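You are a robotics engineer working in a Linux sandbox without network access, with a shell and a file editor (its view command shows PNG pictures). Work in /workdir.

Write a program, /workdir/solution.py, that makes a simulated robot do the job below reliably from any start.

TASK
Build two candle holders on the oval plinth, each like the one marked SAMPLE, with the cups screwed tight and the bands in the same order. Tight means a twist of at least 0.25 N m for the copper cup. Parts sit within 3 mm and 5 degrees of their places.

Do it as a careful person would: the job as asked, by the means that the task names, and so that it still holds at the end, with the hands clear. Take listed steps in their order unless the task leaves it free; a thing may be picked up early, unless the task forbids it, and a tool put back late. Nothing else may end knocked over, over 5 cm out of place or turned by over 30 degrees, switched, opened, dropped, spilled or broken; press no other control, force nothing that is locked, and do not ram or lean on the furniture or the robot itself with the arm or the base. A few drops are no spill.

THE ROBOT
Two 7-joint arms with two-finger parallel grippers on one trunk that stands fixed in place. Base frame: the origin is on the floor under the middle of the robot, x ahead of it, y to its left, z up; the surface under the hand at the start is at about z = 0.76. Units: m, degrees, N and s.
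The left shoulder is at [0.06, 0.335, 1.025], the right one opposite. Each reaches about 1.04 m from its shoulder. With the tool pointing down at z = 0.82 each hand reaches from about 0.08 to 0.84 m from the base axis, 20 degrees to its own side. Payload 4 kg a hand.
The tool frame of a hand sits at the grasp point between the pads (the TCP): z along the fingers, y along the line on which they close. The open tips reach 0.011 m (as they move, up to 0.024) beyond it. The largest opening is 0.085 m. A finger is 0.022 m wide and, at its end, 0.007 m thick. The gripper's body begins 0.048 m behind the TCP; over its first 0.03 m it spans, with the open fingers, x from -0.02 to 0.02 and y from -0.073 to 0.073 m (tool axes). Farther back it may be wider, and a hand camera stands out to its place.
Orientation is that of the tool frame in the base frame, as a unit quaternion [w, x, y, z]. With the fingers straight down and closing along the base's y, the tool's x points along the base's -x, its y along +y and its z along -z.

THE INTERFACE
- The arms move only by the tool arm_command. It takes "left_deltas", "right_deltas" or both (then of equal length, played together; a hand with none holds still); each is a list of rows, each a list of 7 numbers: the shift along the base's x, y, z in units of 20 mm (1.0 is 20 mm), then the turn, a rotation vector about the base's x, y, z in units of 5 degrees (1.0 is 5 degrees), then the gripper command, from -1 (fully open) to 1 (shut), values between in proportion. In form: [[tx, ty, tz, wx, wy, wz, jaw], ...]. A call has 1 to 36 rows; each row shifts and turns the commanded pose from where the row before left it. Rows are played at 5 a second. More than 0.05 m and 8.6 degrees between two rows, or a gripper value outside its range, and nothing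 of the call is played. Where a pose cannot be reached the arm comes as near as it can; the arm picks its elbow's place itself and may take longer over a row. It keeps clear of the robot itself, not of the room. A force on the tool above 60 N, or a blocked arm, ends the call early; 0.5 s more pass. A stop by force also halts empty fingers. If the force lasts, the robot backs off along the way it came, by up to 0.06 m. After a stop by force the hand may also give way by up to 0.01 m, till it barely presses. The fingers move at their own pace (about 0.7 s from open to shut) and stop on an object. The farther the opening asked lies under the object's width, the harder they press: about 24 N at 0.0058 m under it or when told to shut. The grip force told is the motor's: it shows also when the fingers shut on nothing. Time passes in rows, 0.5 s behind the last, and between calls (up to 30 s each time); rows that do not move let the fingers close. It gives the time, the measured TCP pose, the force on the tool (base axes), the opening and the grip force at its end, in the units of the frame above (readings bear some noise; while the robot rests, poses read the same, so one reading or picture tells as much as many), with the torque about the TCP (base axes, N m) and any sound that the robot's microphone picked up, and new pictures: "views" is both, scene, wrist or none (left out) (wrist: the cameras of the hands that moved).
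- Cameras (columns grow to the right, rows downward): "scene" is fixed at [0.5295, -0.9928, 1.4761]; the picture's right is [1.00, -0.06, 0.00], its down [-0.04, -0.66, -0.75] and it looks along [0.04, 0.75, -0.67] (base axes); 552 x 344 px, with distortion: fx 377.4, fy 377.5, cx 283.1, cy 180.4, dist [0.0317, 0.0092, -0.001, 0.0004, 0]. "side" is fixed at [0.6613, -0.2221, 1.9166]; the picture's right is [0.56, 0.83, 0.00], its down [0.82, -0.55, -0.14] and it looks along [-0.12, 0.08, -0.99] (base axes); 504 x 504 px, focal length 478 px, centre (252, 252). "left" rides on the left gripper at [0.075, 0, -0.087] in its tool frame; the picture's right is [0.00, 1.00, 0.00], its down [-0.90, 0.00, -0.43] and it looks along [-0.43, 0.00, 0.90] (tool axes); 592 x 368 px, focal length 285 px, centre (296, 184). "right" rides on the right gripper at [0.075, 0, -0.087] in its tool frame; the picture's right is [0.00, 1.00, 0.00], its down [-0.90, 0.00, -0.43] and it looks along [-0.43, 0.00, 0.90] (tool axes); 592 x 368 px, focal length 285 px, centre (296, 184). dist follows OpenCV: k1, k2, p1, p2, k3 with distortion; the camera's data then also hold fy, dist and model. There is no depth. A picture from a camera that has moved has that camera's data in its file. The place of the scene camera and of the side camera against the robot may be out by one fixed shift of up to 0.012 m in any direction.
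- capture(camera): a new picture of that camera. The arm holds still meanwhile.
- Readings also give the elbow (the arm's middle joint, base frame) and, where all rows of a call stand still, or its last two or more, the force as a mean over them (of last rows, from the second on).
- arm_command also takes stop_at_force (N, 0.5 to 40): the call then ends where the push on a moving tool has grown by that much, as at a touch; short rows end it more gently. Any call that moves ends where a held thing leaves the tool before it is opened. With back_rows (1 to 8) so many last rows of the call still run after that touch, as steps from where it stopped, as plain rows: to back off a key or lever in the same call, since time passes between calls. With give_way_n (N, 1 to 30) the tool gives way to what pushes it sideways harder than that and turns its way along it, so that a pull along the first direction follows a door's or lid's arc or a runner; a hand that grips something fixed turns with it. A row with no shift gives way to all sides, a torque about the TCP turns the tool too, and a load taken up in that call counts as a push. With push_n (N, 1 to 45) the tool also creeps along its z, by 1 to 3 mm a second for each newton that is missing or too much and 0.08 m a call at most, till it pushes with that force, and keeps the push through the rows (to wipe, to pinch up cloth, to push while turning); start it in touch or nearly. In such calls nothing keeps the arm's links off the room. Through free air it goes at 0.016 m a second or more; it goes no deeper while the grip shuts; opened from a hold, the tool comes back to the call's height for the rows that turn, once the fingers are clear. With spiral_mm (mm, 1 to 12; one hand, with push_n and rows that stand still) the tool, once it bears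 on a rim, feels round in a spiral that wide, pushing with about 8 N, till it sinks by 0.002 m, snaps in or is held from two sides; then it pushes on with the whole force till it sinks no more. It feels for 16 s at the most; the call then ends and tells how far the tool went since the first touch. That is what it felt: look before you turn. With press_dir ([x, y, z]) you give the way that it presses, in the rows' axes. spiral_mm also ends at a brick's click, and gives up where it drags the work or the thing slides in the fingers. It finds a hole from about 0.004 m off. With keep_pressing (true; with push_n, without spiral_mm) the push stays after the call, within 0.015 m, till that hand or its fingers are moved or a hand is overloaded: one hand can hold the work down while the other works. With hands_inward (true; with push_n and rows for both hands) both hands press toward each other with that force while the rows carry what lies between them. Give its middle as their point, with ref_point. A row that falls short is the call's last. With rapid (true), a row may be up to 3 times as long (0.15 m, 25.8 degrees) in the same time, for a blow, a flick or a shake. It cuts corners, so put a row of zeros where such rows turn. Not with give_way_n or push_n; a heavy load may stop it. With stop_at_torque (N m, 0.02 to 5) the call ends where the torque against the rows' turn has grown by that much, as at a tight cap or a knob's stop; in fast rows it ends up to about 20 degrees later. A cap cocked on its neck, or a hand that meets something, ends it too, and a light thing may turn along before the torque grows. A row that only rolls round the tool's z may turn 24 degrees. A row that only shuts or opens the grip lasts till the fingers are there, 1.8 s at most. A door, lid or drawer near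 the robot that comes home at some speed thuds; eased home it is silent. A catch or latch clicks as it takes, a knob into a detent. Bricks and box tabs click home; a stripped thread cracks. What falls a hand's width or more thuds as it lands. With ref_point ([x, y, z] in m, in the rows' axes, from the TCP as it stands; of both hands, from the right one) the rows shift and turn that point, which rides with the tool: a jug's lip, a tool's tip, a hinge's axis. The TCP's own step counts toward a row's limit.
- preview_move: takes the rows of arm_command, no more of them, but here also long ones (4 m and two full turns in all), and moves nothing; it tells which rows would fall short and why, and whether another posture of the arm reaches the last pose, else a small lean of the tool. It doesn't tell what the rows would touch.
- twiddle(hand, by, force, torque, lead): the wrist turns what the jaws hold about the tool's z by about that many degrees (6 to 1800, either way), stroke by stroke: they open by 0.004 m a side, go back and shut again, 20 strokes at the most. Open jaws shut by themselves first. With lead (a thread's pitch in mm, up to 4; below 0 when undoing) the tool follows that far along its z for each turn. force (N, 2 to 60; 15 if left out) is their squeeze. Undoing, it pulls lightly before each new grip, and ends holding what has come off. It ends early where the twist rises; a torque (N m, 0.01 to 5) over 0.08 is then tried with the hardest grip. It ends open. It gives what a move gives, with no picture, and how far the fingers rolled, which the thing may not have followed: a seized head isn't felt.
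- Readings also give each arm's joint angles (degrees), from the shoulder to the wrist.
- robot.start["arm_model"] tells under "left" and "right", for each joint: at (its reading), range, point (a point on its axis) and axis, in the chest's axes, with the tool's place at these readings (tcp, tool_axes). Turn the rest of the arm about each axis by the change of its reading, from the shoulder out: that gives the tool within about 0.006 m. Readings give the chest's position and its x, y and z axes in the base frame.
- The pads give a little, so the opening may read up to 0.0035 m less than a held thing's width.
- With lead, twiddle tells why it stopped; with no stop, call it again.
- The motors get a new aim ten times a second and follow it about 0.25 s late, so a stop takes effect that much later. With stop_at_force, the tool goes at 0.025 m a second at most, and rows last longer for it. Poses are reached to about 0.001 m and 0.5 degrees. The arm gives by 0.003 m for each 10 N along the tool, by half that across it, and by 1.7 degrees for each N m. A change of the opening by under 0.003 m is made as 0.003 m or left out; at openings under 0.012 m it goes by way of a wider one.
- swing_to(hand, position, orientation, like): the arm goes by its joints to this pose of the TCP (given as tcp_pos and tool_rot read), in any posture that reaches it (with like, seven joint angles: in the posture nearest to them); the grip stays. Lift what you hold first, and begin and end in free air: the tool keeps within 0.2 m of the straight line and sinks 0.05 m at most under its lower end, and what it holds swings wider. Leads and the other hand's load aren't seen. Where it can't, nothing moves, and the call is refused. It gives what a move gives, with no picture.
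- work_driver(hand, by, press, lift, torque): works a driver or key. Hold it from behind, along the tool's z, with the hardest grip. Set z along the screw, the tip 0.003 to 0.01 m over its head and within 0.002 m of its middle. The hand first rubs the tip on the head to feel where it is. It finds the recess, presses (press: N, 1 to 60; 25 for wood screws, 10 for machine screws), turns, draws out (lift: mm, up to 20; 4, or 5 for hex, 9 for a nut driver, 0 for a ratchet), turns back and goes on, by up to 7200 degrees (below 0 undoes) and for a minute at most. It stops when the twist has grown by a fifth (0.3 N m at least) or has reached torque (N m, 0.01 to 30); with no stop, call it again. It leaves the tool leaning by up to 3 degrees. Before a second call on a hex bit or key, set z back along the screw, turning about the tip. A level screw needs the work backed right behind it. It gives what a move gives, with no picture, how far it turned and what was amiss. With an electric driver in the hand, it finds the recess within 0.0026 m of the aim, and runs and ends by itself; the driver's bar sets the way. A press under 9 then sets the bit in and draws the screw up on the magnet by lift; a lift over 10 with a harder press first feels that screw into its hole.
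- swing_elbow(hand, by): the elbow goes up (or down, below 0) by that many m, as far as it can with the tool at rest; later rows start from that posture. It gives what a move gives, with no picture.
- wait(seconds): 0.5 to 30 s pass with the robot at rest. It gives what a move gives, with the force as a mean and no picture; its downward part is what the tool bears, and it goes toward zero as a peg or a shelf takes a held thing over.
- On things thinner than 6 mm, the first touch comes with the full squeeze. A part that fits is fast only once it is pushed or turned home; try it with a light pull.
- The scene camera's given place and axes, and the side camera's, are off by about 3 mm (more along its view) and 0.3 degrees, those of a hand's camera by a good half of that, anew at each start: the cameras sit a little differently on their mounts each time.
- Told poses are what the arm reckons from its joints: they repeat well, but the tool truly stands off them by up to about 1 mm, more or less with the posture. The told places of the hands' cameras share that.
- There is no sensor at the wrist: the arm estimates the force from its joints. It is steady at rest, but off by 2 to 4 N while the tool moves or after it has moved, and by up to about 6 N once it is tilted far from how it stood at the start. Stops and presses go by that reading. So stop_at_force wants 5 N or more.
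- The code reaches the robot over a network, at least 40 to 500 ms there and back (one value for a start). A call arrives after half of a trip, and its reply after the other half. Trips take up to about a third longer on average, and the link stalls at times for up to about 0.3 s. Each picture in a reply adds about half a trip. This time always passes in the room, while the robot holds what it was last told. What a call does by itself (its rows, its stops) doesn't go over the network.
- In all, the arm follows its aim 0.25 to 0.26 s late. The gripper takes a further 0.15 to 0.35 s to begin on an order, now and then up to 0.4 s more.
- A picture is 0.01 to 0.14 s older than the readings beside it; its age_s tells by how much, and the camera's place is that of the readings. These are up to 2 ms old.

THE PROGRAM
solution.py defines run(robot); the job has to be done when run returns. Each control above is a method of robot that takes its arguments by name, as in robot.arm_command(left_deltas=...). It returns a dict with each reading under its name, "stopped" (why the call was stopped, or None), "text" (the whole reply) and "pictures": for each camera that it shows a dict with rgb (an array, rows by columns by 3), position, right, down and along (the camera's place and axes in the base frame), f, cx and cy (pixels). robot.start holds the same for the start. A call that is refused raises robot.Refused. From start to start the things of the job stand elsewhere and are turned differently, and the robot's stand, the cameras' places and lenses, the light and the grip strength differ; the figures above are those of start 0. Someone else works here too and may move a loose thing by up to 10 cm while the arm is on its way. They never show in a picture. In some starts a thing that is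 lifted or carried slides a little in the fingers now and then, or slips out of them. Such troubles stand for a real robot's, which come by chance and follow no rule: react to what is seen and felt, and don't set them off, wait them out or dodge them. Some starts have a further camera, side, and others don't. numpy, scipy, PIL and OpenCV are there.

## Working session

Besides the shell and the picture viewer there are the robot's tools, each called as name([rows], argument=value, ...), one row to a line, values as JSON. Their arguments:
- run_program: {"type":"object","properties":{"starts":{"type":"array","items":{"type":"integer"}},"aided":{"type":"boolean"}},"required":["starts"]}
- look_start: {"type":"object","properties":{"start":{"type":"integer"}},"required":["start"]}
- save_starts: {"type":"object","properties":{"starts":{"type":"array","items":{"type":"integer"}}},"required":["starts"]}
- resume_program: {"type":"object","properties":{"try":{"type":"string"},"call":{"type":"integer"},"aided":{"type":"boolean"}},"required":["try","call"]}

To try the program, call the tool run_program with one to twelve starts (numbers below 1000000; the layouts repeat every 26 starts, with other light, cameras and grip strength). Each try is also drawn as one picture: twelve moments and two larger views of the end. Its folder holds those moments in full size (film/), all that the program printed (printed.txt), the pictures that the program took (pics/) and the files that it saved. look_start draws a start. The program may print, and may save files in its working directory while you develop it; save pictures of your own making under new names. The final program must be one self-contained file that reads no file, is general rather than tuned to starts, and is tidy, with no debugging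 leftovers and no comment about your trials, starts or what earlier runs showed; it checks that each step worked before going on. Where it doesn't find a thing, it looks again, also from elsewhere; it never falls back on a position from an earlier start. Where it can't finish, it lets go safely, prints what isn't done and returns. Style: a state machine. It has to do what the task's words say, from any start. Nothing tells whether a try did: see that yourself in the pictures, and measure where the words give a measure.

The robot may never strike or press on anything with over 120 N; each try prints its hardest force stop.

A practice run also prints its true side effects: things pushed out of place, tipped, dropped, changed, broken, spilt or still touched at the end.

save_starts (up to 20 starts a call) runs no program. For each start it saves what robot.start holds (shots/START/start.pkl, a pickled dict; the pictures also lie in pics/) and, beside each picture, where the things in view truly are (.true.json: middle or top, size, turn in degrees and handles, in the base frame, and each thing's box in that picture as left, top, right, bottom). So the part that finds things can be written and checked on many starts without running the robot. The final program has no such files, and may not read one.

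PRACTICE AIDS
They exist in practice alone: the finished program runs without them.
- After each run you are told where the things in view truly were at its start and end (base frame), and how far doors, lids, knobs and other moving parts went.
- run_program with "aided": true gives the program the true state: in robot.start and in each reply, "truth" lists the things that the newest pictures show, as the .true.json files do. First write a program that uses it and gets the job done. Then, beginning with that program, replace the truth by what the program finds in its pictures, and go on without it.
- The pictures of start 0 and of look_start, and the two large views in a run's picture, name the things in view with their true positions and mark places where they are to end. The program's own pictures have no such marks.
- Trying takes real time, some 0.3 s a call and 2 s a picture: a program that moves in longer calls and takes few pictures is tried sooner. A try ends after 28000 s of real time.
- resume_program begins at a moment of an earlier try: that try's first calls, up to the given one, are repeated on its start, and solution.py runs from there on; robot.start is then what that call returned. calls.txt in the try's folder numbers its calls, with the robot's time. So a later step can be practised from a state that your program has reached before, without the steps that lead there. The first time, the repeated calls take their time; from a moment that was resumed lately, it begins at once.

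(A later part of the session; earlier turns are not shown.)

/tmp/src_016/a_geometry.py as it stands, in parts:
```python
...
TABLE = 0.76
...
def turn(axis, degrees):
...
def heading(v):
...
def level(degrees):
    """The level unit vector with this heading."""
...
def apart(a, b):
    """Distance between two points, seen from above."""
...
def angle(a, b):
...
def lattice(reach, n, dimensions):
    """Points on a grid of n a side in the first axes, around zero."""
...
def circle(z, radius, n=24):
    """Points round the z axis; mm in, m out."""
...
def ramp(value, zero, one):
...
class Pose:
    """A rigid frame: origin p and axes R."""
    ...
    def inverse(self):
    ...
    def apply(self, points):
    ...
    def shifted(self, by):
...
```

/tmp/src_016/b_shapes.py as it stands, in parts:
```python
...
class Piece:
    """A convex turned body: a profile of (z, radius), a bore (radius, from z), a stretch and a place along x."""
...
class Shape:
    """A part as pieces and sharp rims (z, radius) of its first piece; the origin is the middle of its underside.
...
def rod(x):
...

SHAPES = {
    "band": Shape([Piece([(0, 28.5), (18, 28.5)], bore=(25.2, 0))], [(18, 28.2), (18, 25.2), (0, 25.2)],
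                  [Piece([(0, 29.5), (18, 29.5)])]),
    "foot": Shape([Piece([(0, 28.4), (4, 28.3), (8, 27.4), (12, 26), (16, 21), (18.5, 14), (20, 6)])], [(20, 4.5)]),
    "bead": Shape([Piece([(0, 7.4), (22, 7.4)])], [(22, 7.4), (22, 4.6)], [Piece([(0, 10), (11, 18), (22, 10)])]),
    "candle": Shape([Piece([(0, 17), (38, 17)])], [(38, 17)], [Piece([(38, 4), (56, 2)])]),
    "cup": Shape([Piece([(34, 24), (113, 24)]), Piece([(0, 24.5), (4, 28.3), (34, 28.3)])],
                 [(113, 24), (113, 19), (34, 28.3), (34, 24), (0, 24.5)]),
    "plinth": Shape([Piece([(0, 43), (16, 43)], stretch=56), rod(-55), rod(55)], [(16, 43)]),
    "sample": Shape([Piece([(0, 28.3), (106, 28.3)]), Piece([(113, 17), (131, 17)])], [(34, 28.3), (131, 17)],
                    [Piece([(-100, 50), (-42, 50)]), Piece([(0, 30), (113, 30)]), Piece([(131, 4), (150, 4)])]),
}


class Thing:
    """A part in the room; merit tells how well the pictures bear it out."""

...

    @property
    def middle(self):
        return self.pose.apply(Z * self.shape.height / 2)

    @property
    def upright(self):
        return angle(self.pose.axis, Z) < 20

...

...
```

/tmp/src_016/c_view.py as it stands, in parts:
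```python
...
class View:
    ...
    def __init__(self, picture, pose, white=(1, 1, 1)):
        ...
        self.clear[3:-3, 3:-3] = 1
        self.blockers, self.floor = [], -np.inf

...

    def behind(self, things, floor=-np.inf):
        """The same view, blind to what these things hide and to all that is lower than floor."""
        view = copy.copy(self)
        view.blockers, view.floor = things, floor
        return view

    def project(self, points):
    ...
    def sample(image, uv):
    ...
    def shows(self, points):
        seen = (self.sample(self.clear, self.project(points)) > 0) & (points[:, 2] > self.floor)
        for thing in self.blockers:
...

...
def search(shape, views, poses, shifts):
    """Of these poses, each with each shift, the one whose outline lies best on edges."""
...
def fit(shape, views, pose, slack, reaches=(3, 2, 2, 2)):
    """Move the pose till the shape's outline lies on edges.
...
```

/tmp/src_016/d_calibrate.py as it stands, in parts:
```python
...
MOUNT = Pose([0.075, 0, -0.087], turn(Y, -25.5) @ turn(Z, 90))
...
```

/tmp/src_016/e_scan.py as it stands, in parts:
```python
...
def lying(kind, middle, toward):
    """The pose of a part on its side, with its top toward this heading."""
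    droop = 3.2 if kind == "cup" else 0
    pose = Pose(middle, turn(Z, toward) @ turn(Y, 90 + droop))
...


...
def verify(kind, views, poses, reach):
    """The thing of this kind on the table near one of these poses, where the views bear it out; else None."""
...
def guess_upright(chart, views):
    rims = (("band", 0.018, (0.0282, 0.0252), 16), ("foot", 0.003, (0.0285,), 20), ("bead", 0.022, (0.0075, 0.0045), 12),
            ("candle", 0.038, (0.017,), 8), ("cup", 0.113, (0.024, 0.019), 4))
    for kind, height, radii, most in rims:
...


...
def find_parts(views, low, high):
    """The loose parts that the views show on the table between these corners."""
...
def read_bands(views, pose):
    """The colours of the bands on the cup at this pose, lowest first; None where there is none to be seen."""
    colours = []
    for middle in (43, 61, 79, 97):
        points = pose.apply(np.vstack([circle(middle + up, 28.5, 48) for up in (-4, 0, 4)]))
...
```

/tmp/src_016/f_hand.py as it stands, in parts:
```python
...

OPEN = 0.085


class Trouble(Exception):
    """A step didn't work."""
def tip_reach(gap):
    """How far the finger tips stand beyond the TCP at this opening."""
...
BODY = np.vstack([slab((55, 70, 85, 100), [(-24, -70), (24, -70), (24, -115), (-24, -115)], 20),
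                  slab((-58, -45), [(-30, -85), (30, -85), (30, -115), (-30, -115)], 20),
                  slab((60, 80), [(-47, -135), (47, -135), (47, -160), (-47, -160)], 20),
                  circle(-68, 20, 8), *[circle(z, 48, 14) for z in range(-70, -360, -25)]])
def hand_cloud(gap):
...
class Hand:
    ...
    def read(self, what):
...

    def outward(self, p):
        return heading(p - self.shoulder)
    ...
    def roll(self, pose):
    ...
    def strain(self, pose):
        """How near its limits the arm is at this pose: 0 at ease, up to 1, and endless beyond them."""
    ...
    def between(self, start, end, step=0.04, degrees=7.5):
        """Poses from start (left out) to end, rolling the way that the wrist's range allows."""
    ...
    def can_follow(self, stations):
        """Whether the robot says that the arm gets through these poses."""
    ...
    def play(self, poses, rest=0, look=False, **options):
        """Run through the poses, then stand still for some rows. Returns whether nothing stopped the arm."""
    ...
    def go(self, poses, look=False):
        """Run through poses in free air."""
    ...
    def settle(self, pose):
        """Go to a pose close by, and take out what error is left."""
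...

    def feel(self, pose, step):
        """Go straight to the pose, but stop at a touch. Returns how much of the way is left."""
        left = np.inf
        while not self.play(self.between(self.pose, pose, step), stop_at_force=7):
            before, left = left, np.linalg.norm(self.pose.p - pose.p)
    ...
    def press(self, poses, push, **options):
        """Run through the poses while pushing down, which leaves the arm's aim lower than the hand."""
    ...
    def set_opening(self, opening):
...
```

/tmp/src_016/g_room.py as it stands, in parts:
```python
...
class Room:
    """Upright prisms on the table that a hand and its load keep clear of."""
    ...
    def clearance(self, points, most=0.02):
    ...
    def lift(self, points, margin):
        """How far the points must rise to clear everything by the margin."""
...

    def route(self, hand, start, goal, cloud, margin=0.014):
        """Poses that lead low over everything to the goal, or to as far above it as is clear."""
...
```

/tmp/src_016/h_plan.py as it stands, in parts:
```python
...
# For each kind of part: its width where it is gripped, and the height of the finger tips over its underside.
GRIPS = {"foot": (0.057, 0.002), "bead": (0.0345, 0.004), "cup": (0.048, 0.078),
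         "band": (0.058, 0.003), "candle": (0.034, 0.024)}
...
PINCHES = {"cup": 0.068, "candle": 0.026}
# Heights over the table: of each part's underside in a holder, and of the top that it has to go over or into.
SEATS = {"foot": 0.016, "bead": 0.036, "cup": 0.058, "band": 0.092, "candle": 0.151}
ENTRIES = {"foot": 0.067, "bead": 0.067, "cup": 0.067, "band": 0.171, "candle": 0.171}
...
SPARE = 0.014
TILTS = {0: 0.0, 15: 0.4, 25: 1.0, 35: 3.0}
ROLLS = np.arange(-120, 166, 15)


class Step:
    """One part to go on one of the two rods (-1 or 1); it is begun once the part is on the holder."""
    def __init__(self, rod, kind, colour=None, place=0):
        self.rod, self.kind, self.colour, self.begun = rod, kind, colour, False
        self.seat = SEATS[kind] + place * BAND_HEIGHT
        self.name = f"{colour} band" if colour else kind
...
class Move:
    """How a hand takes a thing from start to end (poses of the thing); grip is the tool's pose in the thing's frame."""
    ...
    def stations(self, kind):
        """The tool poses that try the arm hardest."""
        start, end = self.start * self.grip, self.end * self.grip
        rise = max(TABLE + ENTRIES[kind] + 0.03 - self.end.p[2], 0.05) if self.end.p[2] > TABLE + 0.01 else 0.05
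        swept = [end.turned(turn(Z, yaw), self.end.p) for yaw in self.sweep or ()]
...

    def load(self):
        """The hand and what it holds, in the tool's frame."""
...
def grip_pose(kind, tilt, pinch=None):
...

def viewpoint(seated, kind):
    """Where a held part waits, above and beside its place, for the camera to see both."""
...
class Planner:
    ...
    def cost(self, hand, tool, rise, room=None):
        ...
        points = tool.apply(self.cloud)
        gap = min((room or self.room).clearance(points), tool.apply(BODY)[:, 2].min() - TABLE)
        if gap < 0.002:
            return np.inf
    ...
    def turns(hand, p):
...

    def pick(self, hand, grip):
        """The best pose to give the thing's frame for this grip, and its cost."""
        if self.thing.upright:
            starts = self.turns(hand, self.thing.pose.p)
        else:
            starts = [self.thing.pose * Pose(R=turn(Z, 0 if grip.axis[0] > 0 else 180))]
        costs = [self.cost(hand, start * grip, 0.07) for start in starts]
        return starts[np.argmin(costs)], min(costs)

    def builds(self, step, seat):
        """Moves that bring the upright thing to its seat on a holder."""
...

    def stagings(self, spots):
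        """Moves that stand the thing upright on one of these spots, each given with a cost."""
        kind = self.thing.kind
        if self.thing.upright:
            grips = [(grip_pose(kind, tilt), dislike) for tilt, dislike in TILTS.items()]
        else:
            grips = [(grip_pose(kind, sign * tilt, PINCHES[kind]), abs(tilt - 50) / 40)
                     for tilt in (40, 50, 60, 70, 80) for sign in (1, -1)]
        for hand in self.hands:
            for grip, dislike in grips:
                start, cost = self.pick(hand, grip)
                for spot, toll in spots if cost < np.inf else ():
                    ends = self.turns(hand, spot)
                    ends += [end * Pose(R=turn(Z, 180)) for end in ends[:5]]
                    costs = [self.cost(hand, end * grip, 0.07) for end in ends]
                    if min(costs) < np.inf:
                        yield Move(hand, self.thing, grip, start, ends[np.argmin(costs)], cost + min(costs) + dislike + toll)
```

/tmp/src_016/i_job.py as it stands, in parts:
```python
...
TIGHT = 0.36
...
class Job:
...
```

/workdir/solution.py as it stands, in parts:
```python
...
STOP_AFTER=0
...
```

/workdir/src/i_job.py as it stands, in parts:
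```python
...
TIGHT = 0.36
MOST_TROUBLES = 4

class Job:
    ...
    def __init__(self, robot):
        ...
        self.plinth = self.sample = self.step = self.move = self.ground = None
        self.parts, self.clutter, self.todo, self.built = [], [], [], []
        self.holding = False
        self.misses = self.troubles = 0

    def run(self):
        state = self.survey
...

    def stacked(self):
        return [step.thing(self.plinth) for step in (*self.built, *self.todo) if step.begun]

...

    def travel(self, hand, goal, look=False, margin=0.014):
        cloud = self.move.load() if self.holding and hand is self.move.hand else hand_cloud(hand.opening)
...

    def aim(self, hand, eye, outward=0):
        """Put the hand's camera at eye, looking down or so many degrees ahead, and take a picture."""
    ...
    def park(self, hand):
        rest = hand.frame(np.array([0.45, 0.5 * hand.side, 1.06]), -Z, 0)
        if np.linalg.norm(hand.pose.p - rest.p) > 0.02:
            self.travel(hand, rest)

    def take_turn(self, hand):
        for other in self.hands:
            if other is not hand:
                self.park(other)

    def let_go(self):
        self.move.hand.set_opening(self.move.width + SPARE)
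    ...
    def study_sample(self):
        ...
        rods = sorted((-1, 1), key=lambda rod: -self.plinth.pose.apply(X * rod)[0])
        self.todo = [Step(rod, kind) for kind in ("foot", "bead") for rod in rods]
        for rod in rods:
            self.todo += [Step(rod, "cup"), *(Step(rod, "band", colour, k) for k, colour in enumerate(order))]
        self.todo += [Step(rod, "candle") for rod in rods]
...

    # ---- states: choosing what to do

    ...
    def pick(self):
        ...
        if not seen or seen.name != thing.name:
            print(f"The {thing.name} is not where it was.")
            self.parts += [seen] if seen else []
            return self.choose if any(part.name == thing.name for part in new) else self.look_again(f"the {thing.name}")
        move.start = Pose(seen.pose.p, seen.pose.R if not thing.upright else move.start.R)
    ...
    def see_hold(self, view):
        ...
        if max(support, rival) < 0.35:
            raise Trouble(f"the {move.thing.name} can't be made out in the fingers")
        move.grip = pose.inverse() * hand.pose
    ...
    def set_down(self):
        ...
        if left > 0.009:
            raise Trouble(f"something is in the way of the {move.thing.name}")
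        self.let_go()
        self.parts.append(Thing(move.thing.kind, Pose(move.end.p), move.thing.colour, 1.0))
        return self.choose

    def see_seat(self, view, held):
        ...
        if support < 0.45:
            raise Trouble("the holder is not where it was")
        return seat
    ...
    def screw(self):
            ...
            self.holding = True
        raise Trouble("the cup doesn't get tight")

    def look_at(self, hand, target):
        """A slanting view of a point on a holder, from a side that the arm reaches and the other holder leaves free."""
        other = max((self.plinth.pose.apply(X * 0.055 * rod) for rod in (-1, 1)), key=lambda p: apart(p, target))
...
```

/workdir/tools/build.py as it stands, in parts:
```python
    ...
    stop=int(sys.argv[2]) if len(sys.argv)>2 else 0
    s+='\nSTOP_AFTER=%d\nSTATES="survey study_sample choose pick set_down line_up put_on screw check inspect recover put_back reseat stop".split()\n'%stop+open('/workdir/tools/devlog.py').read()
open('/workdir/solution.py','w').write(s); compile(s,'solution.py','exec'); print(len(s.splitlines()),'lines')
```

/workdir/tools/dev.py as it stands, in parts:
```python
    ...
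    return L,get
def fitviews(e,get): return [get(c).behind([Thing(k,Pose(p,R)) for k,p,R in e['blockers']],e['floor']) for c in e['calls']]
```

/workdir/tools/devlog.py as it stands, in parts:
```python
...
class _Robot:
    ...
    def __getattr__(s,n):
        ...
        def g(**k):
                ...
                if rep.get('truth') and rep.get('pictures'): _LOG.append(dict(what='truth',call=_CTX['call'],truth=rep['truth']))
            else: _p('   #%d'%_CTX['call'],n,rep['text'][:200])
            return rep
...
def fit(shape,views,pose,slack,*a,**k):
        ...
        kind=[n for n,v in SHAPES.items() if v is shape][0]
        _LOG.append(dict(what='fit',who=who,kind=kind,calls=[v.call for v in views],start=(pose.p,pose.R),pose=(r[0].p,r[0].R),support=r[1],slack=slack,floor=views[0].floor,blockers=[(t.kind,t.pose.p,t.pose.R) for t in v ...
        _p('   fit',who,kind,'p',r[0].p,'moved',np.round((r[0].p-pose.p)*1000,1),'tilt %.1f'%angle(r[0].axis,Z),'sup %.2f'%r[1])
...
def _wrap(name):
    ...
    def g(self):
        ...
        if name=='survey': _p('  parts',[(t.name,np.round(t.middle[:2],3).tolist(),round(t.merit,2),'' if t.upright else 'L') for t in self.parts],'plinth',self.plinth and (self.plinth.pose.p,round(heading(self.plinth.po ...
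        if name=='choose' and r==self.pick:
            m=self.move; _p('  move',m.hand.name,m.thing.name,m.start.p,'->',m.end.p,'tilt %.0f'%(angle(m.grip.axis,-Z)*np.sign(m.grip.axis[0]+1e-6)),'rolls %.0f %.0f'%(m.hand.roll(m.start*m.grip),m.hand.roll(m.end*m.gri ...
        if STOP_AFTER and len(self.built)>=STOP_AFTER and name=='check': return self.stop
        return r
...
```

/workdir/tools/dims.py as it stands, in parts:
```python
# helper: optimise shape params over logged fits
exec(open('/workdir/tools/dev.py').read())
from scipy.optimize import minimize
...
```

View /workdir/view/a.png

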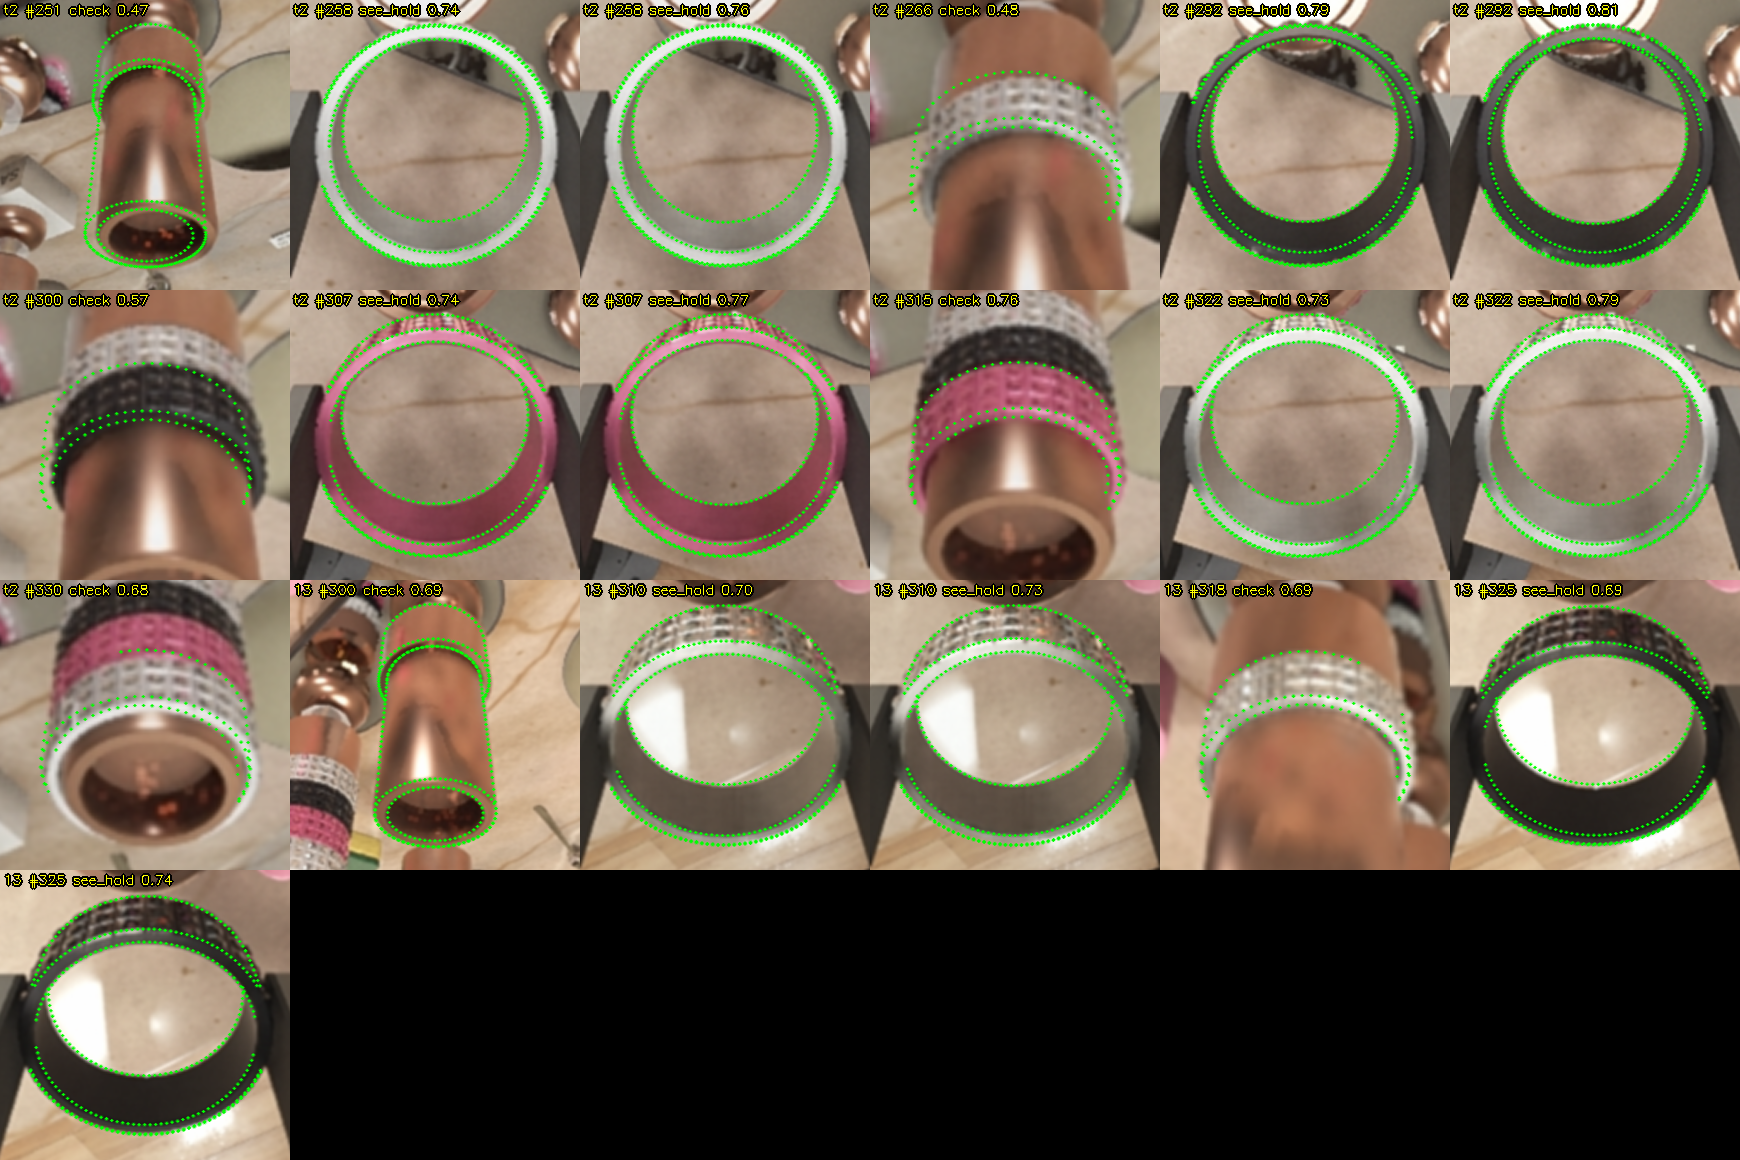

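```bash
cd /workdir && python3 - <<'E'
s=open('src/b_shapes.py').read()
a=s.index('SHAPES = {'); b=s.index('class Thing')
s=s[:a]+'''SHAPES = {
    "band": Shape([Piece([(0, 28.4), (1.3, 29.1), (16.3, 29.1), (17.8, 28.4)], bore=(25.5, 0))],
                  [(17.8, 28.4), (17.8, 25.5), (0, 25.5)]),
    "foot": Shape([Piece([(0, 28.4), (4, 28.3), (8, 27.4), (12, 26), (16, 21), (18.5, 14), (20, 6)])], [(20, 4.5)]),
    "bead": Shape([Piece([(0, 7.4), (22, 7.4)])], [(22, 7.4), (22, 4.6)], [Piece([(0, 10), (11, 18), (22, 10)])]),
    "candle": Shape([Piece([(0, 17.2), (37.8, 17.2)])], [(37.8, 17.2)], [Piece([(38, 4), (56, 2)])]),
    "cup": Shape([Piece([(35.5, 24.7), (108, 24.7), (113, 23)]), Piece([(0, 25.6), (2.7, 28.5), (35.5, 28.5)])],
                 [(113, 23), (113, 19.3), (35.5, 28.5)]),
    "plinth": Shape([Piece([(0, 43), (16, 43)], stretch=56), rod(-55), rod(55)], [(16, 43)]),
    "sample": Shape([Piece([(2.7, 28.5), (108, 28.5)]), Piece([(113, 17.2), (135, 17.2)])], [(36, 28.5), (135, 17.2)],
                    [Piece([(-100, 50), (-42, 50)]), Piece([(0, 30), (113, 30)]), Piece([(135, 4), (153, 4)])]),
}


'''+s[b:]
open('src/b_shapes.py','w').write(s)

s=open('src/c_view.py').read()
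s=s.replace("self.blockers, self.floor = [], -np.inf","self.blockers = []")
s=s.replace('''    def behind(self, things, floor=-np.inf):
        """The same view, blind to what these things hide and to all that is lower than floor."""
        view = copy.copy(self)
        view.blockers, view.floor = things, floor
''','''    def behind(self, things):
        """The same view, blind to what these things hide."""
        view = copy.copy(self)
        view.blockers = things
''')
s=s.replace("seen = (self.sample(self.clear, self.project(points)) > 0) & (points[:, 2] > self.floor)","seen = self.sample(self.clear, self.project(points)) > 0")
open('src/c_view.py','w').write(s)

s=open('src/e_scan.py').read()
s=s.replace("for middle in (43, 61, 79, 97):","for middle in (45, 63, 81, 99):")
s=s.replace("(0.0282, 0.0252)","(0.0284, 0.0255)").replace("(0.024, 0.019), 4","(0.024, 0.0193), 4")
s=s.replace("droop = 3.2 if","droop = 3.0 if")
open('src/e_scan.py','w').write(s)

s=open('src/f_hand.py').read()
s=s.replace('''OPEN = 0.085
''','''OPEN = 0.085
AT_EASE = [-24, 16, 0, 85, 0, 79, 0]
''')
s=s.replace('''    def outward(self, p):''','''    @property
    def contorted(self):
        """Whether the elbow has swung far out or the wrist has flipped over."""
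        joints = self.read("joint angles")
        return abs(joints[2]) > 70 or abs(joints[4]) > 80 or joints[5] < 5

    def outward(self, p):''')
s=s.replace('''    def feel(self, pose, step):
        """Go straight to the pose, but stop at a touch. Returns how much of the way is left."""
        left = np.inf
        while not self.play(self.between(self.pose, pose, step), stop_at_force=7):''','''    def relax(self, pose):
        """Take the posture at ease, at this pose in free air."""
        if np.abs(np.subtract(self.read("joint angles"), AT_EASE)).max() > 35:
            orientation = np.roll(Rotation.from_matrix(pose.R).as_quat(), 1)
            self.readings.update(self.robot.swing_to(hand=self.name, position=pose.p.tolist(),
                                                     orientation=orientation.tolist(), like=AT_EASE))

    def feel(self, pose, step, look=False):
        """Go straight to the pose, but stop at a touch. Returns how much of the way is left."""
        left = np.inf
        while not self.play(self.between(self.pose, pose, step), look=look, stop_at_force=7):''')
open('src/f_hand.py','w').write(s)

s=open('src/g_room.py').read()
a=s.index("    def route(")
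s=s[:a]+'''    def route(self, hand, start, goal, cloud, margin, cruise):
        """Poses that lead over everything, at least cruise over the table, to the goal or as far above it as is clear."""
        poses = [start, *hand.between(start, goal, 0.018)]
        base = min(start.p[2], goal.p[2])
        poses = [pose.shifted(Z * (base - pose.p[2])) for pose in poses]
        clouds = [pose.apply(cloud) for pose in poses]
        lifts = np.array([self.lift(points, margin) for points in clouds])
        last = max(lifts[-1], goal.p[2] - base)
        if len(poses) > 3:
            lifts = np.maximum(lifts, [TABLE + cruise - points[:, 2].min() for points in clouds])
        lifts = ndimage.maximum_filter1d(lifts, 3)
        lifts[0], lifts[-1] = max(lifts[0], start.p[2] - base), max(lifts[-1], last)
        index = np.arange(len(poses))
        lifts = (lifts - 0.02 * np.abs(index[:, None] - index)).max(axis=1)
        across = [pose.shifted(Z * lift) for pose, lift in zip(poses, lifts)]
        return [*hand.between(start, across[0], 0.015), *across, *hand.between(across[-1], poses[-1].shifted(Z * last), 0.015)]
'''
open('src/g_room.py','w').write(s)

s=open('src/h_plan.py').read()
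s=s.replace('"cup": (0.048, 0.078)','"cup": (0.049, 0.078)')
s=s.replace('"band": 0.092, "candle": 0.151}','"band": 0.094, "candle": 0.155}')
s=s.replace('''        self.seat = SEATS[kind]''','''        self.place, self.seat = place, SEATS[kind]''').replace("SEATS[kind] + place","SEATS[kind] + place").replace("self.place, self.seat = place, SEATS","self.place, self.seat = place, SEATS")
s=s.replace('''        gap = min((room or self.room).clearance(points), tool.apply(BODY)[:, 2].min() - TABLE)
        if gap < 0.002:''','''        gap = min((room or self.room).clearance(points), tool.apply(BODY)[:, 2].min() - TABLE)
        if gap < 0.002 or points[:, 2].min() < TABLE + 0.001:''')
a=s.index("    def pick(self, hand, grip):"); b=s.index("    def builds(")
s=s[:a]+'''    def pick(self, hand, grip):
        """The best pose to give the thing's frame for this grip, and its cost."""
        if self.thing.upright:
            starts = [(start, 0) for start in self.turns(hand, self.thing.pose.p)]
        else:
            starts = [(self.thing.pose * Pose(R=turn(Z, 180 * (grip.axis[0] < 0) + lean)), abs(lean) / 20)
                      for lean in (0, -20, 20)]
        return min(((start, self.cost(hand, start * grip, 0.07) + dislike) for start, dislike in starts), key=last_of)

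'''+s[b:]
a=s.index("    def stagings(")
s=s[:a]+'''    def stagings(self, spots):
        """Moves that stand the thing upright on one of these spots, each given with a cost."""
        kind = self.thing.kind
        if self.thing.upright:
            grips = [(grip_pose(kind, tilt), dislike) for tilt, dislike in TILTS.items()]
        else:
            grips = [(grip_pose(kind, sign * tilt, PINCHES[kind]), dislike)
                     for tilt, dislike in RAISING_TILTS.items() for sign in (1, -1)]
        for hand in self.hands:
            for grip, dislike in grips:
                start, cost = self.pick(hand, grip)
                for spot, toll in spots if cost < np.inf else ():
                    ends = self.turns(hand, spot)
                    ends += [end * Pose(R=turn(Z, 180)) for end in ends[:5]]
                    end, more = min(((end, self.cost(hand, end * grip, 0.07)) for end in ends), key=last_of)
                    if more < np.inf:
                        yield Move(hand, self.thing, grip, start, end, cost + more + dislike + toll)

    def shifts(self, spots):
        """Moves that lay the lying thing down again on one of these spots, turned so that it can be stood up."""
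        kind, places = self.thing.kind, []
        for spot, toll in spots:
            for toward in range(90, 271, 30):
                after = copy.copy(self)
                after.thing = Thing(kind, lying(kind, spot, toward))
                if self.room.clearance(after.thing.pose.apply(self.thing.shape.cloud)) > 0.008:
                    later = min(after.pick(hand, grip_pose(kind, tilt, PINCHES[kind]))[1]
                                for hand in self.hands for tilt in (50, -50))
                    places.append((after.thing.pose, toll + later))
        for hand in self.hands:
            for tilt in (90, -90, 110, -110, 125, -125):
                grip = grip_pose(kind, tilt, PINCHES[kind] * 0.8)
                start, cost = self.pick(hand, grip)
                for place, toll in sorted(places, key=last_of)[:12] if cost < np.inf else ():
                    end = place * self.thing.pose.inverse() * start
                    total = cost + self.cost(hand, end * grip, 0.07) + toll + abs(tilt) / 90 + 2
                    if total < np.inf:
                        yield Move(hand, self.thing, grip, start, end, total)
'''
s=s.replace('''ROLLS = np''','''RAISING_TILTS = {40: 0.3, 50: 0.0, 60: 0.4, 70: 2.0}
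ROLLS = np''')
s=s.replace('''class Step:''','''def last_of(entry):
    return entry[-1]


class Step:''')
s=s.replace('''    def load(self):''','''    @property
    def builds(self):
        return self.end.p[2] > TABLE + 0.01 and angle(self.end.axis, Z) < 45

    def load(self):''').replace("if self.end.p[2] > TABLE + 0.01 else 0.05","if self.builds else 0.05")
open('src/h_plan.py','w').write(s)
E
cat > /tmp/job_tail.py <<'E'
    # ---- states: choosing what to do

    def choose(self):
        if not self.todo:
            return self.inspect
        for hand in self.hands:
            if hand.contorted:
                self.park(hand)
        firsts = [step for k, step in enumerate(self.todo) if all(step.rod != other.rod for other in self.todo[:k])]
        for self.step in firsts:
            if not self.step.begun and not any(part.name == self.step.name for part in self.parts):
                continue
            for self.move in self.options(self.step)[:12]:
                self.take_turn(self.move.hand)
                if self.move.hand.can_follow(self.move.stations(self.step.kind)):
                    self.attempts = 0
                    return self.regrip if self.step.begun else self.pick
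        return self.look_again(f"a {self.todo[0].name} that can be taken")

    def options(self, step):
        """Moves that further this step, best first."""
        seat = step.pose(self.plinth).p
        if step.begun:
            others = [thing for thing in self.everything() if apart(thing.pose.p, seat) > 0.01]
            moves = sorted(Planner(self.hands, step.thing(self.plinth), others, self.clutter).builds(step, seat),
                           key=lambda move: move.cost)
            for move in moves:
                move.start = move.end
            return moves
        wanted = sum(other.name == step.name and not other.begun for other in self.todo)
        parts = sorted((part for part in self.parts if part.name == step.name), key=lambda part: -part.merit)[:wanted]
        side = 1 if seat[1] > self.plinth.pose.p[1] else -1
        moves = []
        for rank, part in enumerate(sorted(parts, key=lambda part: (not part.upright, -side * part.middle[1]))):
            planner = Planner(self.hands, part, self.everything(but=part), self.clutter)
            found = list(planner.builds(step, seat)) if part.upright else []
            if min((move.cost for move in found), default=np.inf) > 4:
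                spots = self.free_spots(part, seat)
                found += planner.stagings(spots)
                if not part.upright and min((move.cost for move in found), default=np.inf) > 3:
                    found += planner.shifts(spots)
            moves += [(move, move.cost + 1.5 * rank) for move in found]
            if min(map(last_of, moves), default=np.inf) < 1.5 * (rank + 1) + 3 * (not part.upright):
                break
        return [move for move, _ in sorted(moves, key=last_of)]

    def free_spots(self, part, seat):
        """A few bare places to put a part on, on its way to the seat, each with a cost."""
        room = Room(self.everything(but=part), self.clutter)
        spots = []
        for spot in lattice(0.45, 61, 2) + (*seat[:2], TABLE):
            if cv2.pointPolygonTest(self.ground, (float(spot[0]), float(spot[1])), False) > 0:
                spare = room.clearance(spot[None], 0.08) - part.shape.radius
                if spare > 0.012:
                    far = 4 * max(apart(spot, seat) - 0.2, 0) + 6 * max(spot[0] - 0.6, 0)
                    spots.append((spot, 2 * part.upright + far + ramp(spare, 0.04, 0.012)))
        best = []
        for spot, cost in sorted(spots, key=last_of):
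            fresh = not part.upright or apart(spot, part.pose.p) > 0.08
            if fresh and len(best) < 6 and all(apart(spot, other) > 0.07 for other, _ in best):
                best.append((spot, cost))
        return best

    # ---- states: moving a part

    def pick(self):
        move, hand, thing = self.move, self.move.hand, self.move.thing
        hand.opening = move.width + SPARE
        self.travel(hand, over(move.start * move.grip, 0.05), look=True, margin=0.02)
        view = hand.view().behind(self.stacked())
        self.parts.remove(thing)
        seen = verify(thing.kind, [view], [thing.pose], 0.01)
        around = self.loose(find_parts([view], thing.middle[:2] - 0.13, thing.middle[:2] + 0.13))
        self.parts += [seen] if seen else []
        new = [part for part in around if part.merit > 0.55 and all(apart(part.middle, old.middle) > 0.02 for old in self.parts)]
        self.parts += new
        if not seen or seen.name != thing.name:
            print(f"The {thing.name} is not where it was.")
            return self.choose if any(part.name == thing.name for part in new) else self.look_again(f"the {thing.name}")
        move.start = seen.pose * thing.pose.inverse() * move.start
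        if Room(new).clearance((move.start * move.grip).apply(hand_cloud(hand.opening))) < 0.003:
            return self.choose
        self.take()
        self.parts.remove(seen)
        return self.line_up if move.builds else self.set_down

    def take(self):
        """Come down round the move's part and grip it."""
        move, hand = self.move, self.move.hand
        tool = move.start * move.grip
        hand.settle(over(tool, hand.pose.p[2] - tool.p[2]))
        if hand.feel(tool, 0.005) > 0.003:
            raise Trouble(f"the fingers met something beside the {move.thing.name}")
        self.grip()
        move.grip = move.start.inverse() * hand.pose

    def see_hold(self):
        """Find in the last picture how the part now sits in the fingers, and return it as it is in the room."""
        move, hand = self.move, self.move.hand
        self.check_hold()
        shape, pose, views = move.thing.shape, hand.pose * move.grip.inverse(), [hand.view().behind(self.stacked())]
        pinch = hand.pose.apply(Z * (tip_reach(move.width) - 0.011))
        slid = search(shape, views, [pose.turned(turn(pose.R[:, 1], tilt), pinch) for tilt in range(-24, 25, 3)],
                      lattice(0.012, 25, 2)[:, [0, 2, 1]] @ pose.R.T)
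        stayed, support = fit(shape, views, pose, (0.5, 0.3, 0.4, 0.2, 0.3, 0))
        slid, rival = fit(shape, views, slid, (2, 0.3, 2, 0.5, 3, 0))
        if max(support, rival) < 0.4:
            raise Trouble(f"the {move.thing.name} can't be made out in the fingers")
        pose = slid if rival > support + 0.06 + 0.005 * angle(slid.axis, stayed.axis) else stayed
        move.grip = pose.inverse() * hand.pose
        return Thing(move.thing.kind, pose)

    def set_down(self):
        move, hand = self.move, self.move.hand
        self.travel(hand, (move.end * move.grip).shifted(0.015 * Z), look=True)
        self.see_hold()
        tool = move.end * move.grip
        hand.settle(tool.shifted(Z * max(hand.pose.p[2] - tool.p[2], 0.01)))
        left = hand.feel(tool.shifted(-0.003 * Z), 0.002)
        self.check_hold()
        if left > 0.009:
            raise Trouble(f"something is in the way of the {move.thing.name}")
        self.let_go()
        part = Thing(move.thing.kind, move.end, move.thing.colour, 1.0)
        if not part.upright:
            part.pose = lying(part.kind, part.middle, heading(part.pose.axis))
        self.parts.append(part)
        return self.choose

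    def see_holder(self, view, rod, blockers=()):
        """Find in the view where the holder on this rod now stands: by its cup, or by the plinth while it has none."""
        stack = self.stacked()
        cups = [step.thing(self.plinth) for step in self.built if step.rod == rod and step.kind == "cup"]
        if cups:
            mark, poses = cups[0], [cups[0].pose]
            stack = [thing for thing in stack if thing.kind != "cup" or apart(thing.pose.p, mark.pose.p) > 0.01]
        else:
            mark, poses = self.plinth, [self.plinth.pose * Pose(R=turn(Z, yaw)) for yaw in np.arange(-9, 9.1, 1.5)]
        views = [view.behind([*blockers, *stack])]
        pose = search(mark.shape, views, poses, lattice(0.012, 25, 2))
        pose, support = fit(mark.shape, views, pose, (2, 2, 0.5, 0, 0, 0 if cups else 1))
        if support < 0.45:
            raise Trouble("the holder is not where it was")
        self.plinth.pose = self.plinth.pose.shifted((pose.p - mark.pose.p) * [1, 1, 0]) if cups else pose

    def line_up(self):
        move, hand, step = self.move, self.move.hand, self.step
        self.travel(hand, viewpoint(move.end, step.kind) * move.grip, look=True)
        self.see_holder(hand.view(), step.rod, [self.see_hold()])
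        move.end = Pose(step.pose(self.plinth).p, move.end.R)
        return self.put_on

    def put_on(self):
        move, hand, step = self.move, self.move.hand, self.step
        entry = move.end.shifted(Z * (ENTRIES[step.kind] - step.seat) + TRIALS[self.attempts])
        depth = 0.0055 if step.kind == "cup" else 0.008
        tool = entry * move.grip
        hand.go([tool.shifted(Z * max(hand.pose.p[2] - tool.p[2], 0.008))])
        hand.settle(tool.shifted(0.003 * Z))
        hand.feel(tool.shifted(-depth * Z), 0.001, look=True)
        held = self.see_hold().pose
        if np.linalg.norm(held.p - entry.p + depth * Z) > 0.003 or angle(held.axis, Z) > 7:
            return self.back_off()
        if step.kind == "cup":
            step.begun = True
            return self.screw
        tool, stack = hand.pose, Room([self.plinth, *self.stacked()])
        lowest = (move.end * move.grip).p[2] + 0.001
        while tool.p[2] > lowest and stack.clearance(tool.shifted(-0.002 * Z).apply(hand_cloud(move.width))) > 0.001:
            tool = tool.shifted(-0.001 * Z)
        if hand.feel(tool, 0.003) > 0.008:
            return self.back_off()
        self.let_go()
        step.begun = True
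        return self.check

    def back_off(self):
        """Lift a part that doesn't go on, to line it up anew."""
        hand = self.move.hand
        rise = TABLE + ENTRIES[self.step.kind] + 0.012 - (hand.pose * self.move.grip.inverse()).p[2]
        hand.go(hand.between(hand.pose, hand.pose.shifted(Z * rise), 0.004))
        self.attempts += 1
        if self.attempts == len(TRIALS):
            raise Trouble(f"the {self.step.name} doesn't go on")
        return self.line_up

    # ---- states: screwing a cup tight

    def regrip(self):
        move, hand, step = self.move, self.move.hand, self.step
        hand.opening = move.width + SPARE
        self.travel(hand, viewpoint(move.end, "cup").shifted(0.03 * Z) * move.grip, look=True)
        view = hand.view()
        self.see_holder(view, step.rod)
        self.see_seated(view, step)
        move.start = Pose(step.pose(self.plinth).p + 0.002 * Z, move.end.R)
        self.take()
        return self.screw

    def twist(self, axis, degrees, push, **options):
        """Turn the held cup clockwise while pressing the holder down, and let go.

        Returns the turn made, the twist that letting go took off the hand, and whether the stroke ran to its end.
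        """
        hand = self.move.hand
        start = hand.pose
        n = int(np.ceil(degrees / (8 if options else 2)))
        free = hand.press([start.turned(turn(Z, -degrees * k / n), axis) for k in range(1, n + 1)], push, **options)
        self.check_hold()
        torque = hand.read("torque")[2]
        self.let_go()
        made = (heading(start.R[:, 1]) - heading(hand.pose.R[:, 1]) + 20) % 360 - 20
        return made, torque - hand.read("torque")[2], free

    def screw(self):
        move, hand = self.move, self.move.hand
        home = hand.pose
        axis = (home * move.grip.inverse()).p
        first, last = move.sweep
        at, turned, stiff, twists = 0.0, 0.0, False, []
        while turned < 2400:
            if stiff:
                made, torque, free = self.twist(axis, 10, 16)
            else:
                made, torque, free = self.twist(axis, at - last, 12, stop_at_torque=0.3)
            twists = twists + [torque] if stiff else []
            if stiff and (torque > TIGHT or len(twists) > 2 and min(twists[-3:]) > 0.28):
                print(f"The cup is tight after {turned:.0f} degrees, with a twist of {torque:.2f} N m.")
                self.built.append(self.step)
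                return self.check
            stiff = not free or torque > 0.15
            at, turned = at - made, turned + made
            goal = first if not stiff or at - last < 15 else at
            sunk = home.shifted(-Z * min(turned / 360, 4) * 0.001)
            poses = [sunk.turned(turn(Z, a), axis) for a in np.linspace(at, goal, int(abs(goal - at) / 8) + 2)[1:]]
            hand.go(poses)
            if np.linalg.norm(hand.pose.p - poses[-1].p) > 0.001:
                hand.go(poses[-1:])
            at = goal
            self.grip()
        raise Trouble("the cup doesn't get tight")

    # ---- states: checking the work

    def look_at(self, hand, target):
        """A slanting view of a point on a holder, from a side that the arm reaches and the other holder leaves free."""
        other = max((self.plinth.pose.apply(X * 0.055 * rod) for rod in (-1, 1)), key=lambda p: apart(p, target))
        choices = []
        for yaw in hand.outward(target) - hand.side * ROLLS:
            R = turn(Z, yaw) @ turn(Y, 19.5) @ np.diag([1.0, -1, -1])
            tool = Pose(target - R @ (MOUNT.p + 0.23 * MOUNT.axis), R)
            hidden = ramp(angle(level(yaw), (other - target) * [1, 1, 0]), 70, 40)
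            choices.append((tool, hand.strain(tool) + 3 * hidden + abs(hand.roll(tool) - hand.roll(hand.pose)) / 200))
        self.travel(hand, hand.pose.shifted(0.01 * Z))
        hand.opening = OPEN
        self.travel(hand, min(choices, key=last_of)[0], look=True)
        return hand.view()

    def see_seated(self, view, step):
        """Make sure that the view shows the step's part in its place; else the step is to be done anew."""
        thing = step.thing(self.plinth)
        if step.colour:
            seated = read_bands([view], Step(step.rod, "cup").pose(self.plinth))[step.place] == step.colour
        else:
            others = [other for other in self.stacked() if np.linalg.norm(other.pose.p - thing.pose.p) > 0.001]
            views = [view.behind(others)]
            pose = search(thing.shape, views, [thing.pose], lattice(0.002, 5, 3))
            pose, support = fit(thing.shape, views, pose, (1, 1, 1, 2, 2, 0))
            seated = support > 0.45 and abs(pose.p[2] - thing.pose.p[2]) < 0.005 and angle(pose.axis, Z) < 5
        if not seated:
            step.begun = False
            if step in self.built:
                self.built.remove(step)
            raise Trouble(f"the {step.name} is not in its place")

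    def check(self):
        step = self.step
        view = self.look_at(self.move.hand, step.thing(self.plinth).middle)
        self.see_holder(view, step.rod)
        self.see_seated(view, step)
        self.todo.remove(step)
        if step not in self.built:
            self.built.append(step)
        self.misses = self.troubles = 0
        return self.choose

    def inspect(self):
        return self.stop

    # ---- states: trouble and the end

    def recover(self):
        if self.move:
            hand = self.move.hand
            if self.holding and not self.step.begun:
                return self.put_back
            hand.set_opening(max(hand.opening, self.move.width + SPARE))
            self.holding = False
            self.travel(hand, hand.pose.shifted(0.03 * Z))
        return self.survey

    def put_back(self):
        move, hand = self.move, self.move.hand
        self.check_hold()
        tool = move.start * move.grip
        self.travel(hand, tool.shifted(0.015 * Z))
        hand.feel(tool.shifted(-0.003 * Z), 0.002)
        self.let_go()
        return self.recover

    def stop(self):
        for hand in self.hands:
            self.park(hand)
        return None


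def run(robot):
    Job(robot).run()
E
python3 - <<'E'
s=open('/workdir/src/i_job.py').read()
s=s[:s.index("    # ---- states: choosing what to do")]+open('/tmp/job_tail.py').read()
s=s.replace('''        return [step.thing(self.plinth) for step in (*self.built, *self.todo) if step.begun]''','''        return [step.thing(self.plinth) for step in self.steps if step.begun]''')
s=s.replace("self.parts, self.clutter, self.todo, self.built = [], [], [], []","self.parts, self.clutter, self.steps = [], [], []")
s=s.replace("self.misses = self.troubles = 0\n\n    def run","self.misses = self.troubles = self.attempts = 0\n\n    def run")
s=s.replace('''    def stacked(self):''','''    @property
    def todo(self):
        return [step for step in self.steps if not step.done]

    def stacked(self):''')
s=s.replace("self.todo = [Step(","self.steps = [Step(").replace("self.todo += [","self.steps += [")
s=s.replace('''                self.built.append(self.step)
''','''                self.step.fast = True
''')
s=s.replace('''            step.begun = False
            if step in self.built:
                self.built.remove(step)
''','''            step.begun = step.done = False
''')
s=s.replace('''        self.todo.remove(step)
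        if step not in self.built:
            self.built.append(step)
''','''        step.done = True
''')
s=s.replace('''                self.step.fast = True
''','''                self.step.done = True
''')
s=s.replace('for step in self.built if step.rod == rod and step.kind == "cup"]','for step in self.steps if step.done and step.rod == rod and step.kind == "cup"]')
s=s.replace('''        self.let_go()
        step.begun = True
        return self.check''','''        self.let_go()
        step.begun = step.done = True
        return self.check''')
s=s.replace('''        self.see_seated(view, step)
        step.done = True
''','''        self.see_seated(view, step)
''')
a=s.index("    def travel("); b=s.index("    def aim(")
s=s[:a]+'''    def route(self, hand, goal, margin=0.014):
        """A load is carried low, so that it doesn't fall far; an empty hand keeps well above the loose parts."""
        loaded = self.holding and hand is self.move.hand
        cloud = self.move.load() if loaded else hand_cloud(hand.opening)
        return Room(self.everything(), self.clutter).route(hand, hand.pose, goal, cloud, margin, 0 if loaded else 0.08)

    def travel(self, hand, goal, look=False, margin=0.014):
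        hand.go(self.route(hand, goal, margin), look)

'''+s[b:]
s=s.replace('''        if np.linalg.norm(hand.pose.p - rest.p) > 0.02:
            self.travel(hand, rest)
''','''        if np.linalg.norm(hand.pose.p - rest.p) > 0.02:
            hand.play(self.route(hand, rest, 0.04))
        if hand.pose.p[2] < 1.0:
            raise Trouble(f"the {hand.name} arm doesn't get clear")
        hand.relax(rest)
''')
s=s.replace('''    def let_go(self):''','''    def grip(self):
        self.move.hand.set_opening(0)
        self.holding = True
        self.check_hold()

    def let_go(self):''')
s=s.replace("MOST_TROUBLES = 4","""# Offsets at which a part is offered to its holder, one after the other, while it doesn't go on.
TRIALS = [np.zeros(3), np.zeros(3), *circle(0, 1.2, 5)]
MOST_TROUBLES = 5""")
open('/workdir/src/i_job.py','w').write(s)
s=open('/workdir/src/h_plan.py').read()
s=s.replace("self.rod, self.kind, self.colour, self.begun = rod, kind, colour, False","self.rod, self.kind, self.colour = rod, kind, colour\n        self.begun = self.done = False")
s=s.replace('''def viewpoint(''','''def over(tool, height):
    """The tool pose that far up, by the way that keeps its fingers beside what they straddle."""
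    up = Z - tool.R[2, 1] * tool.R[:, 1]
    return tool.shifted(up * height / up[2])


def viewpoint(''')
open('/workdir/src/h_plan.py','w').write(s)
s=open('/workdir/tools/devlog.py').read()
s=s.replace("floor=views[0].floor,","").replace("len(self.built)>=STOP_AFTER","sum(s.done for s in self.steps)>=STOP_AFTER").replace("name=='choose' and r==self.pick","name=='choose' and r in (self.pick,self.regrip)")
s=s.replace("            else: _p('   #%d'%_CTX['call'],n,rep['text'][:200])","            else: _p('   #%d'%_CTX['call'],n,rep['text'][:200] if n=='preview_move' else (k.get('hand'),rep.get(k.get('hand','')+'_joint angles'),rep['stopped']))")
open('/workdir/tools/devlog.py','w').write(s)
s=open('/workdir/tools/dev.py').read()
s=s.replace(",e['floor'])",")")
open('/workdir/tools/dev.py','w').write(s)
s=open('/workdir/tools/build.py').read()
s=s.replace("screw check","regrip screw check")
open('/workdir/tools/build.py','w').write(s)
E
python3 tools/build.py dev; cat tools/layouts.py; ls shots/0 shots/0/pics; python3 -c "
import json;d=json.load(open('shots/3/pics/000_scene.true.json'));print(str(d)[:700])"
```

```text
1547 lines
import json,glob,numpy as np
def layout(s):
    th={}
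    for f in sorted(glob.glob(f'/workdir/shots/{s%26}/pics/*.true.json')):
        for t in json.load(open(f))['things']: th[(t['name'],tuple(t['centre']))]=t
    return list(th.values())
shots/0:
pics
start.pkl

shots/0/pics:
000_left.json
000_left.png
000_left.true.json
000_right.json
000_right.png
000_right.true.json
000_scene.json
000_scene.png
000_scene.true.json
000_side.json
000_side.png
000_side.true.json
{'time_s': 0.0, 'things': [{'name': 'oval plinth', 'centre': [0.59, -0.045, 0.794], 'size': [0.198, 0.086, 0.067], 'yaw': -90.0, 'tilt': 0, 'foot_top_z': [0.76, 0.827], 'box': [246, 227, 337, 266]}, {'name': 'domed foot', 'centre': [0.493, 0.002, 0.77], 'size': [0.057, 0.057, 0.02], 'yaw': -21.0, 'tilt': 0, 'foot_top_z': [0.76, 0.78], 'box': [297, 211, 321, 230]}, {'name': 'crystal bead', 'centre': [0.579, 0.101, 0.771], 'size': [0.036, 0.034, 0.022], 'yaw': 19.0, 'tilt': 0, 'foot_top_z': [0.76, 0.782], 'box': [349, 236, 365, 250]}, {'name': 'silver rhinestone band', 'centre': [0.65, 0.317, 0.769], 'size': [0.059, 0.059, 0.018], 'yaw': -117.0, 'tilt': 0, 'foot_top_z': [0.76, 0.778], 'box': [
```

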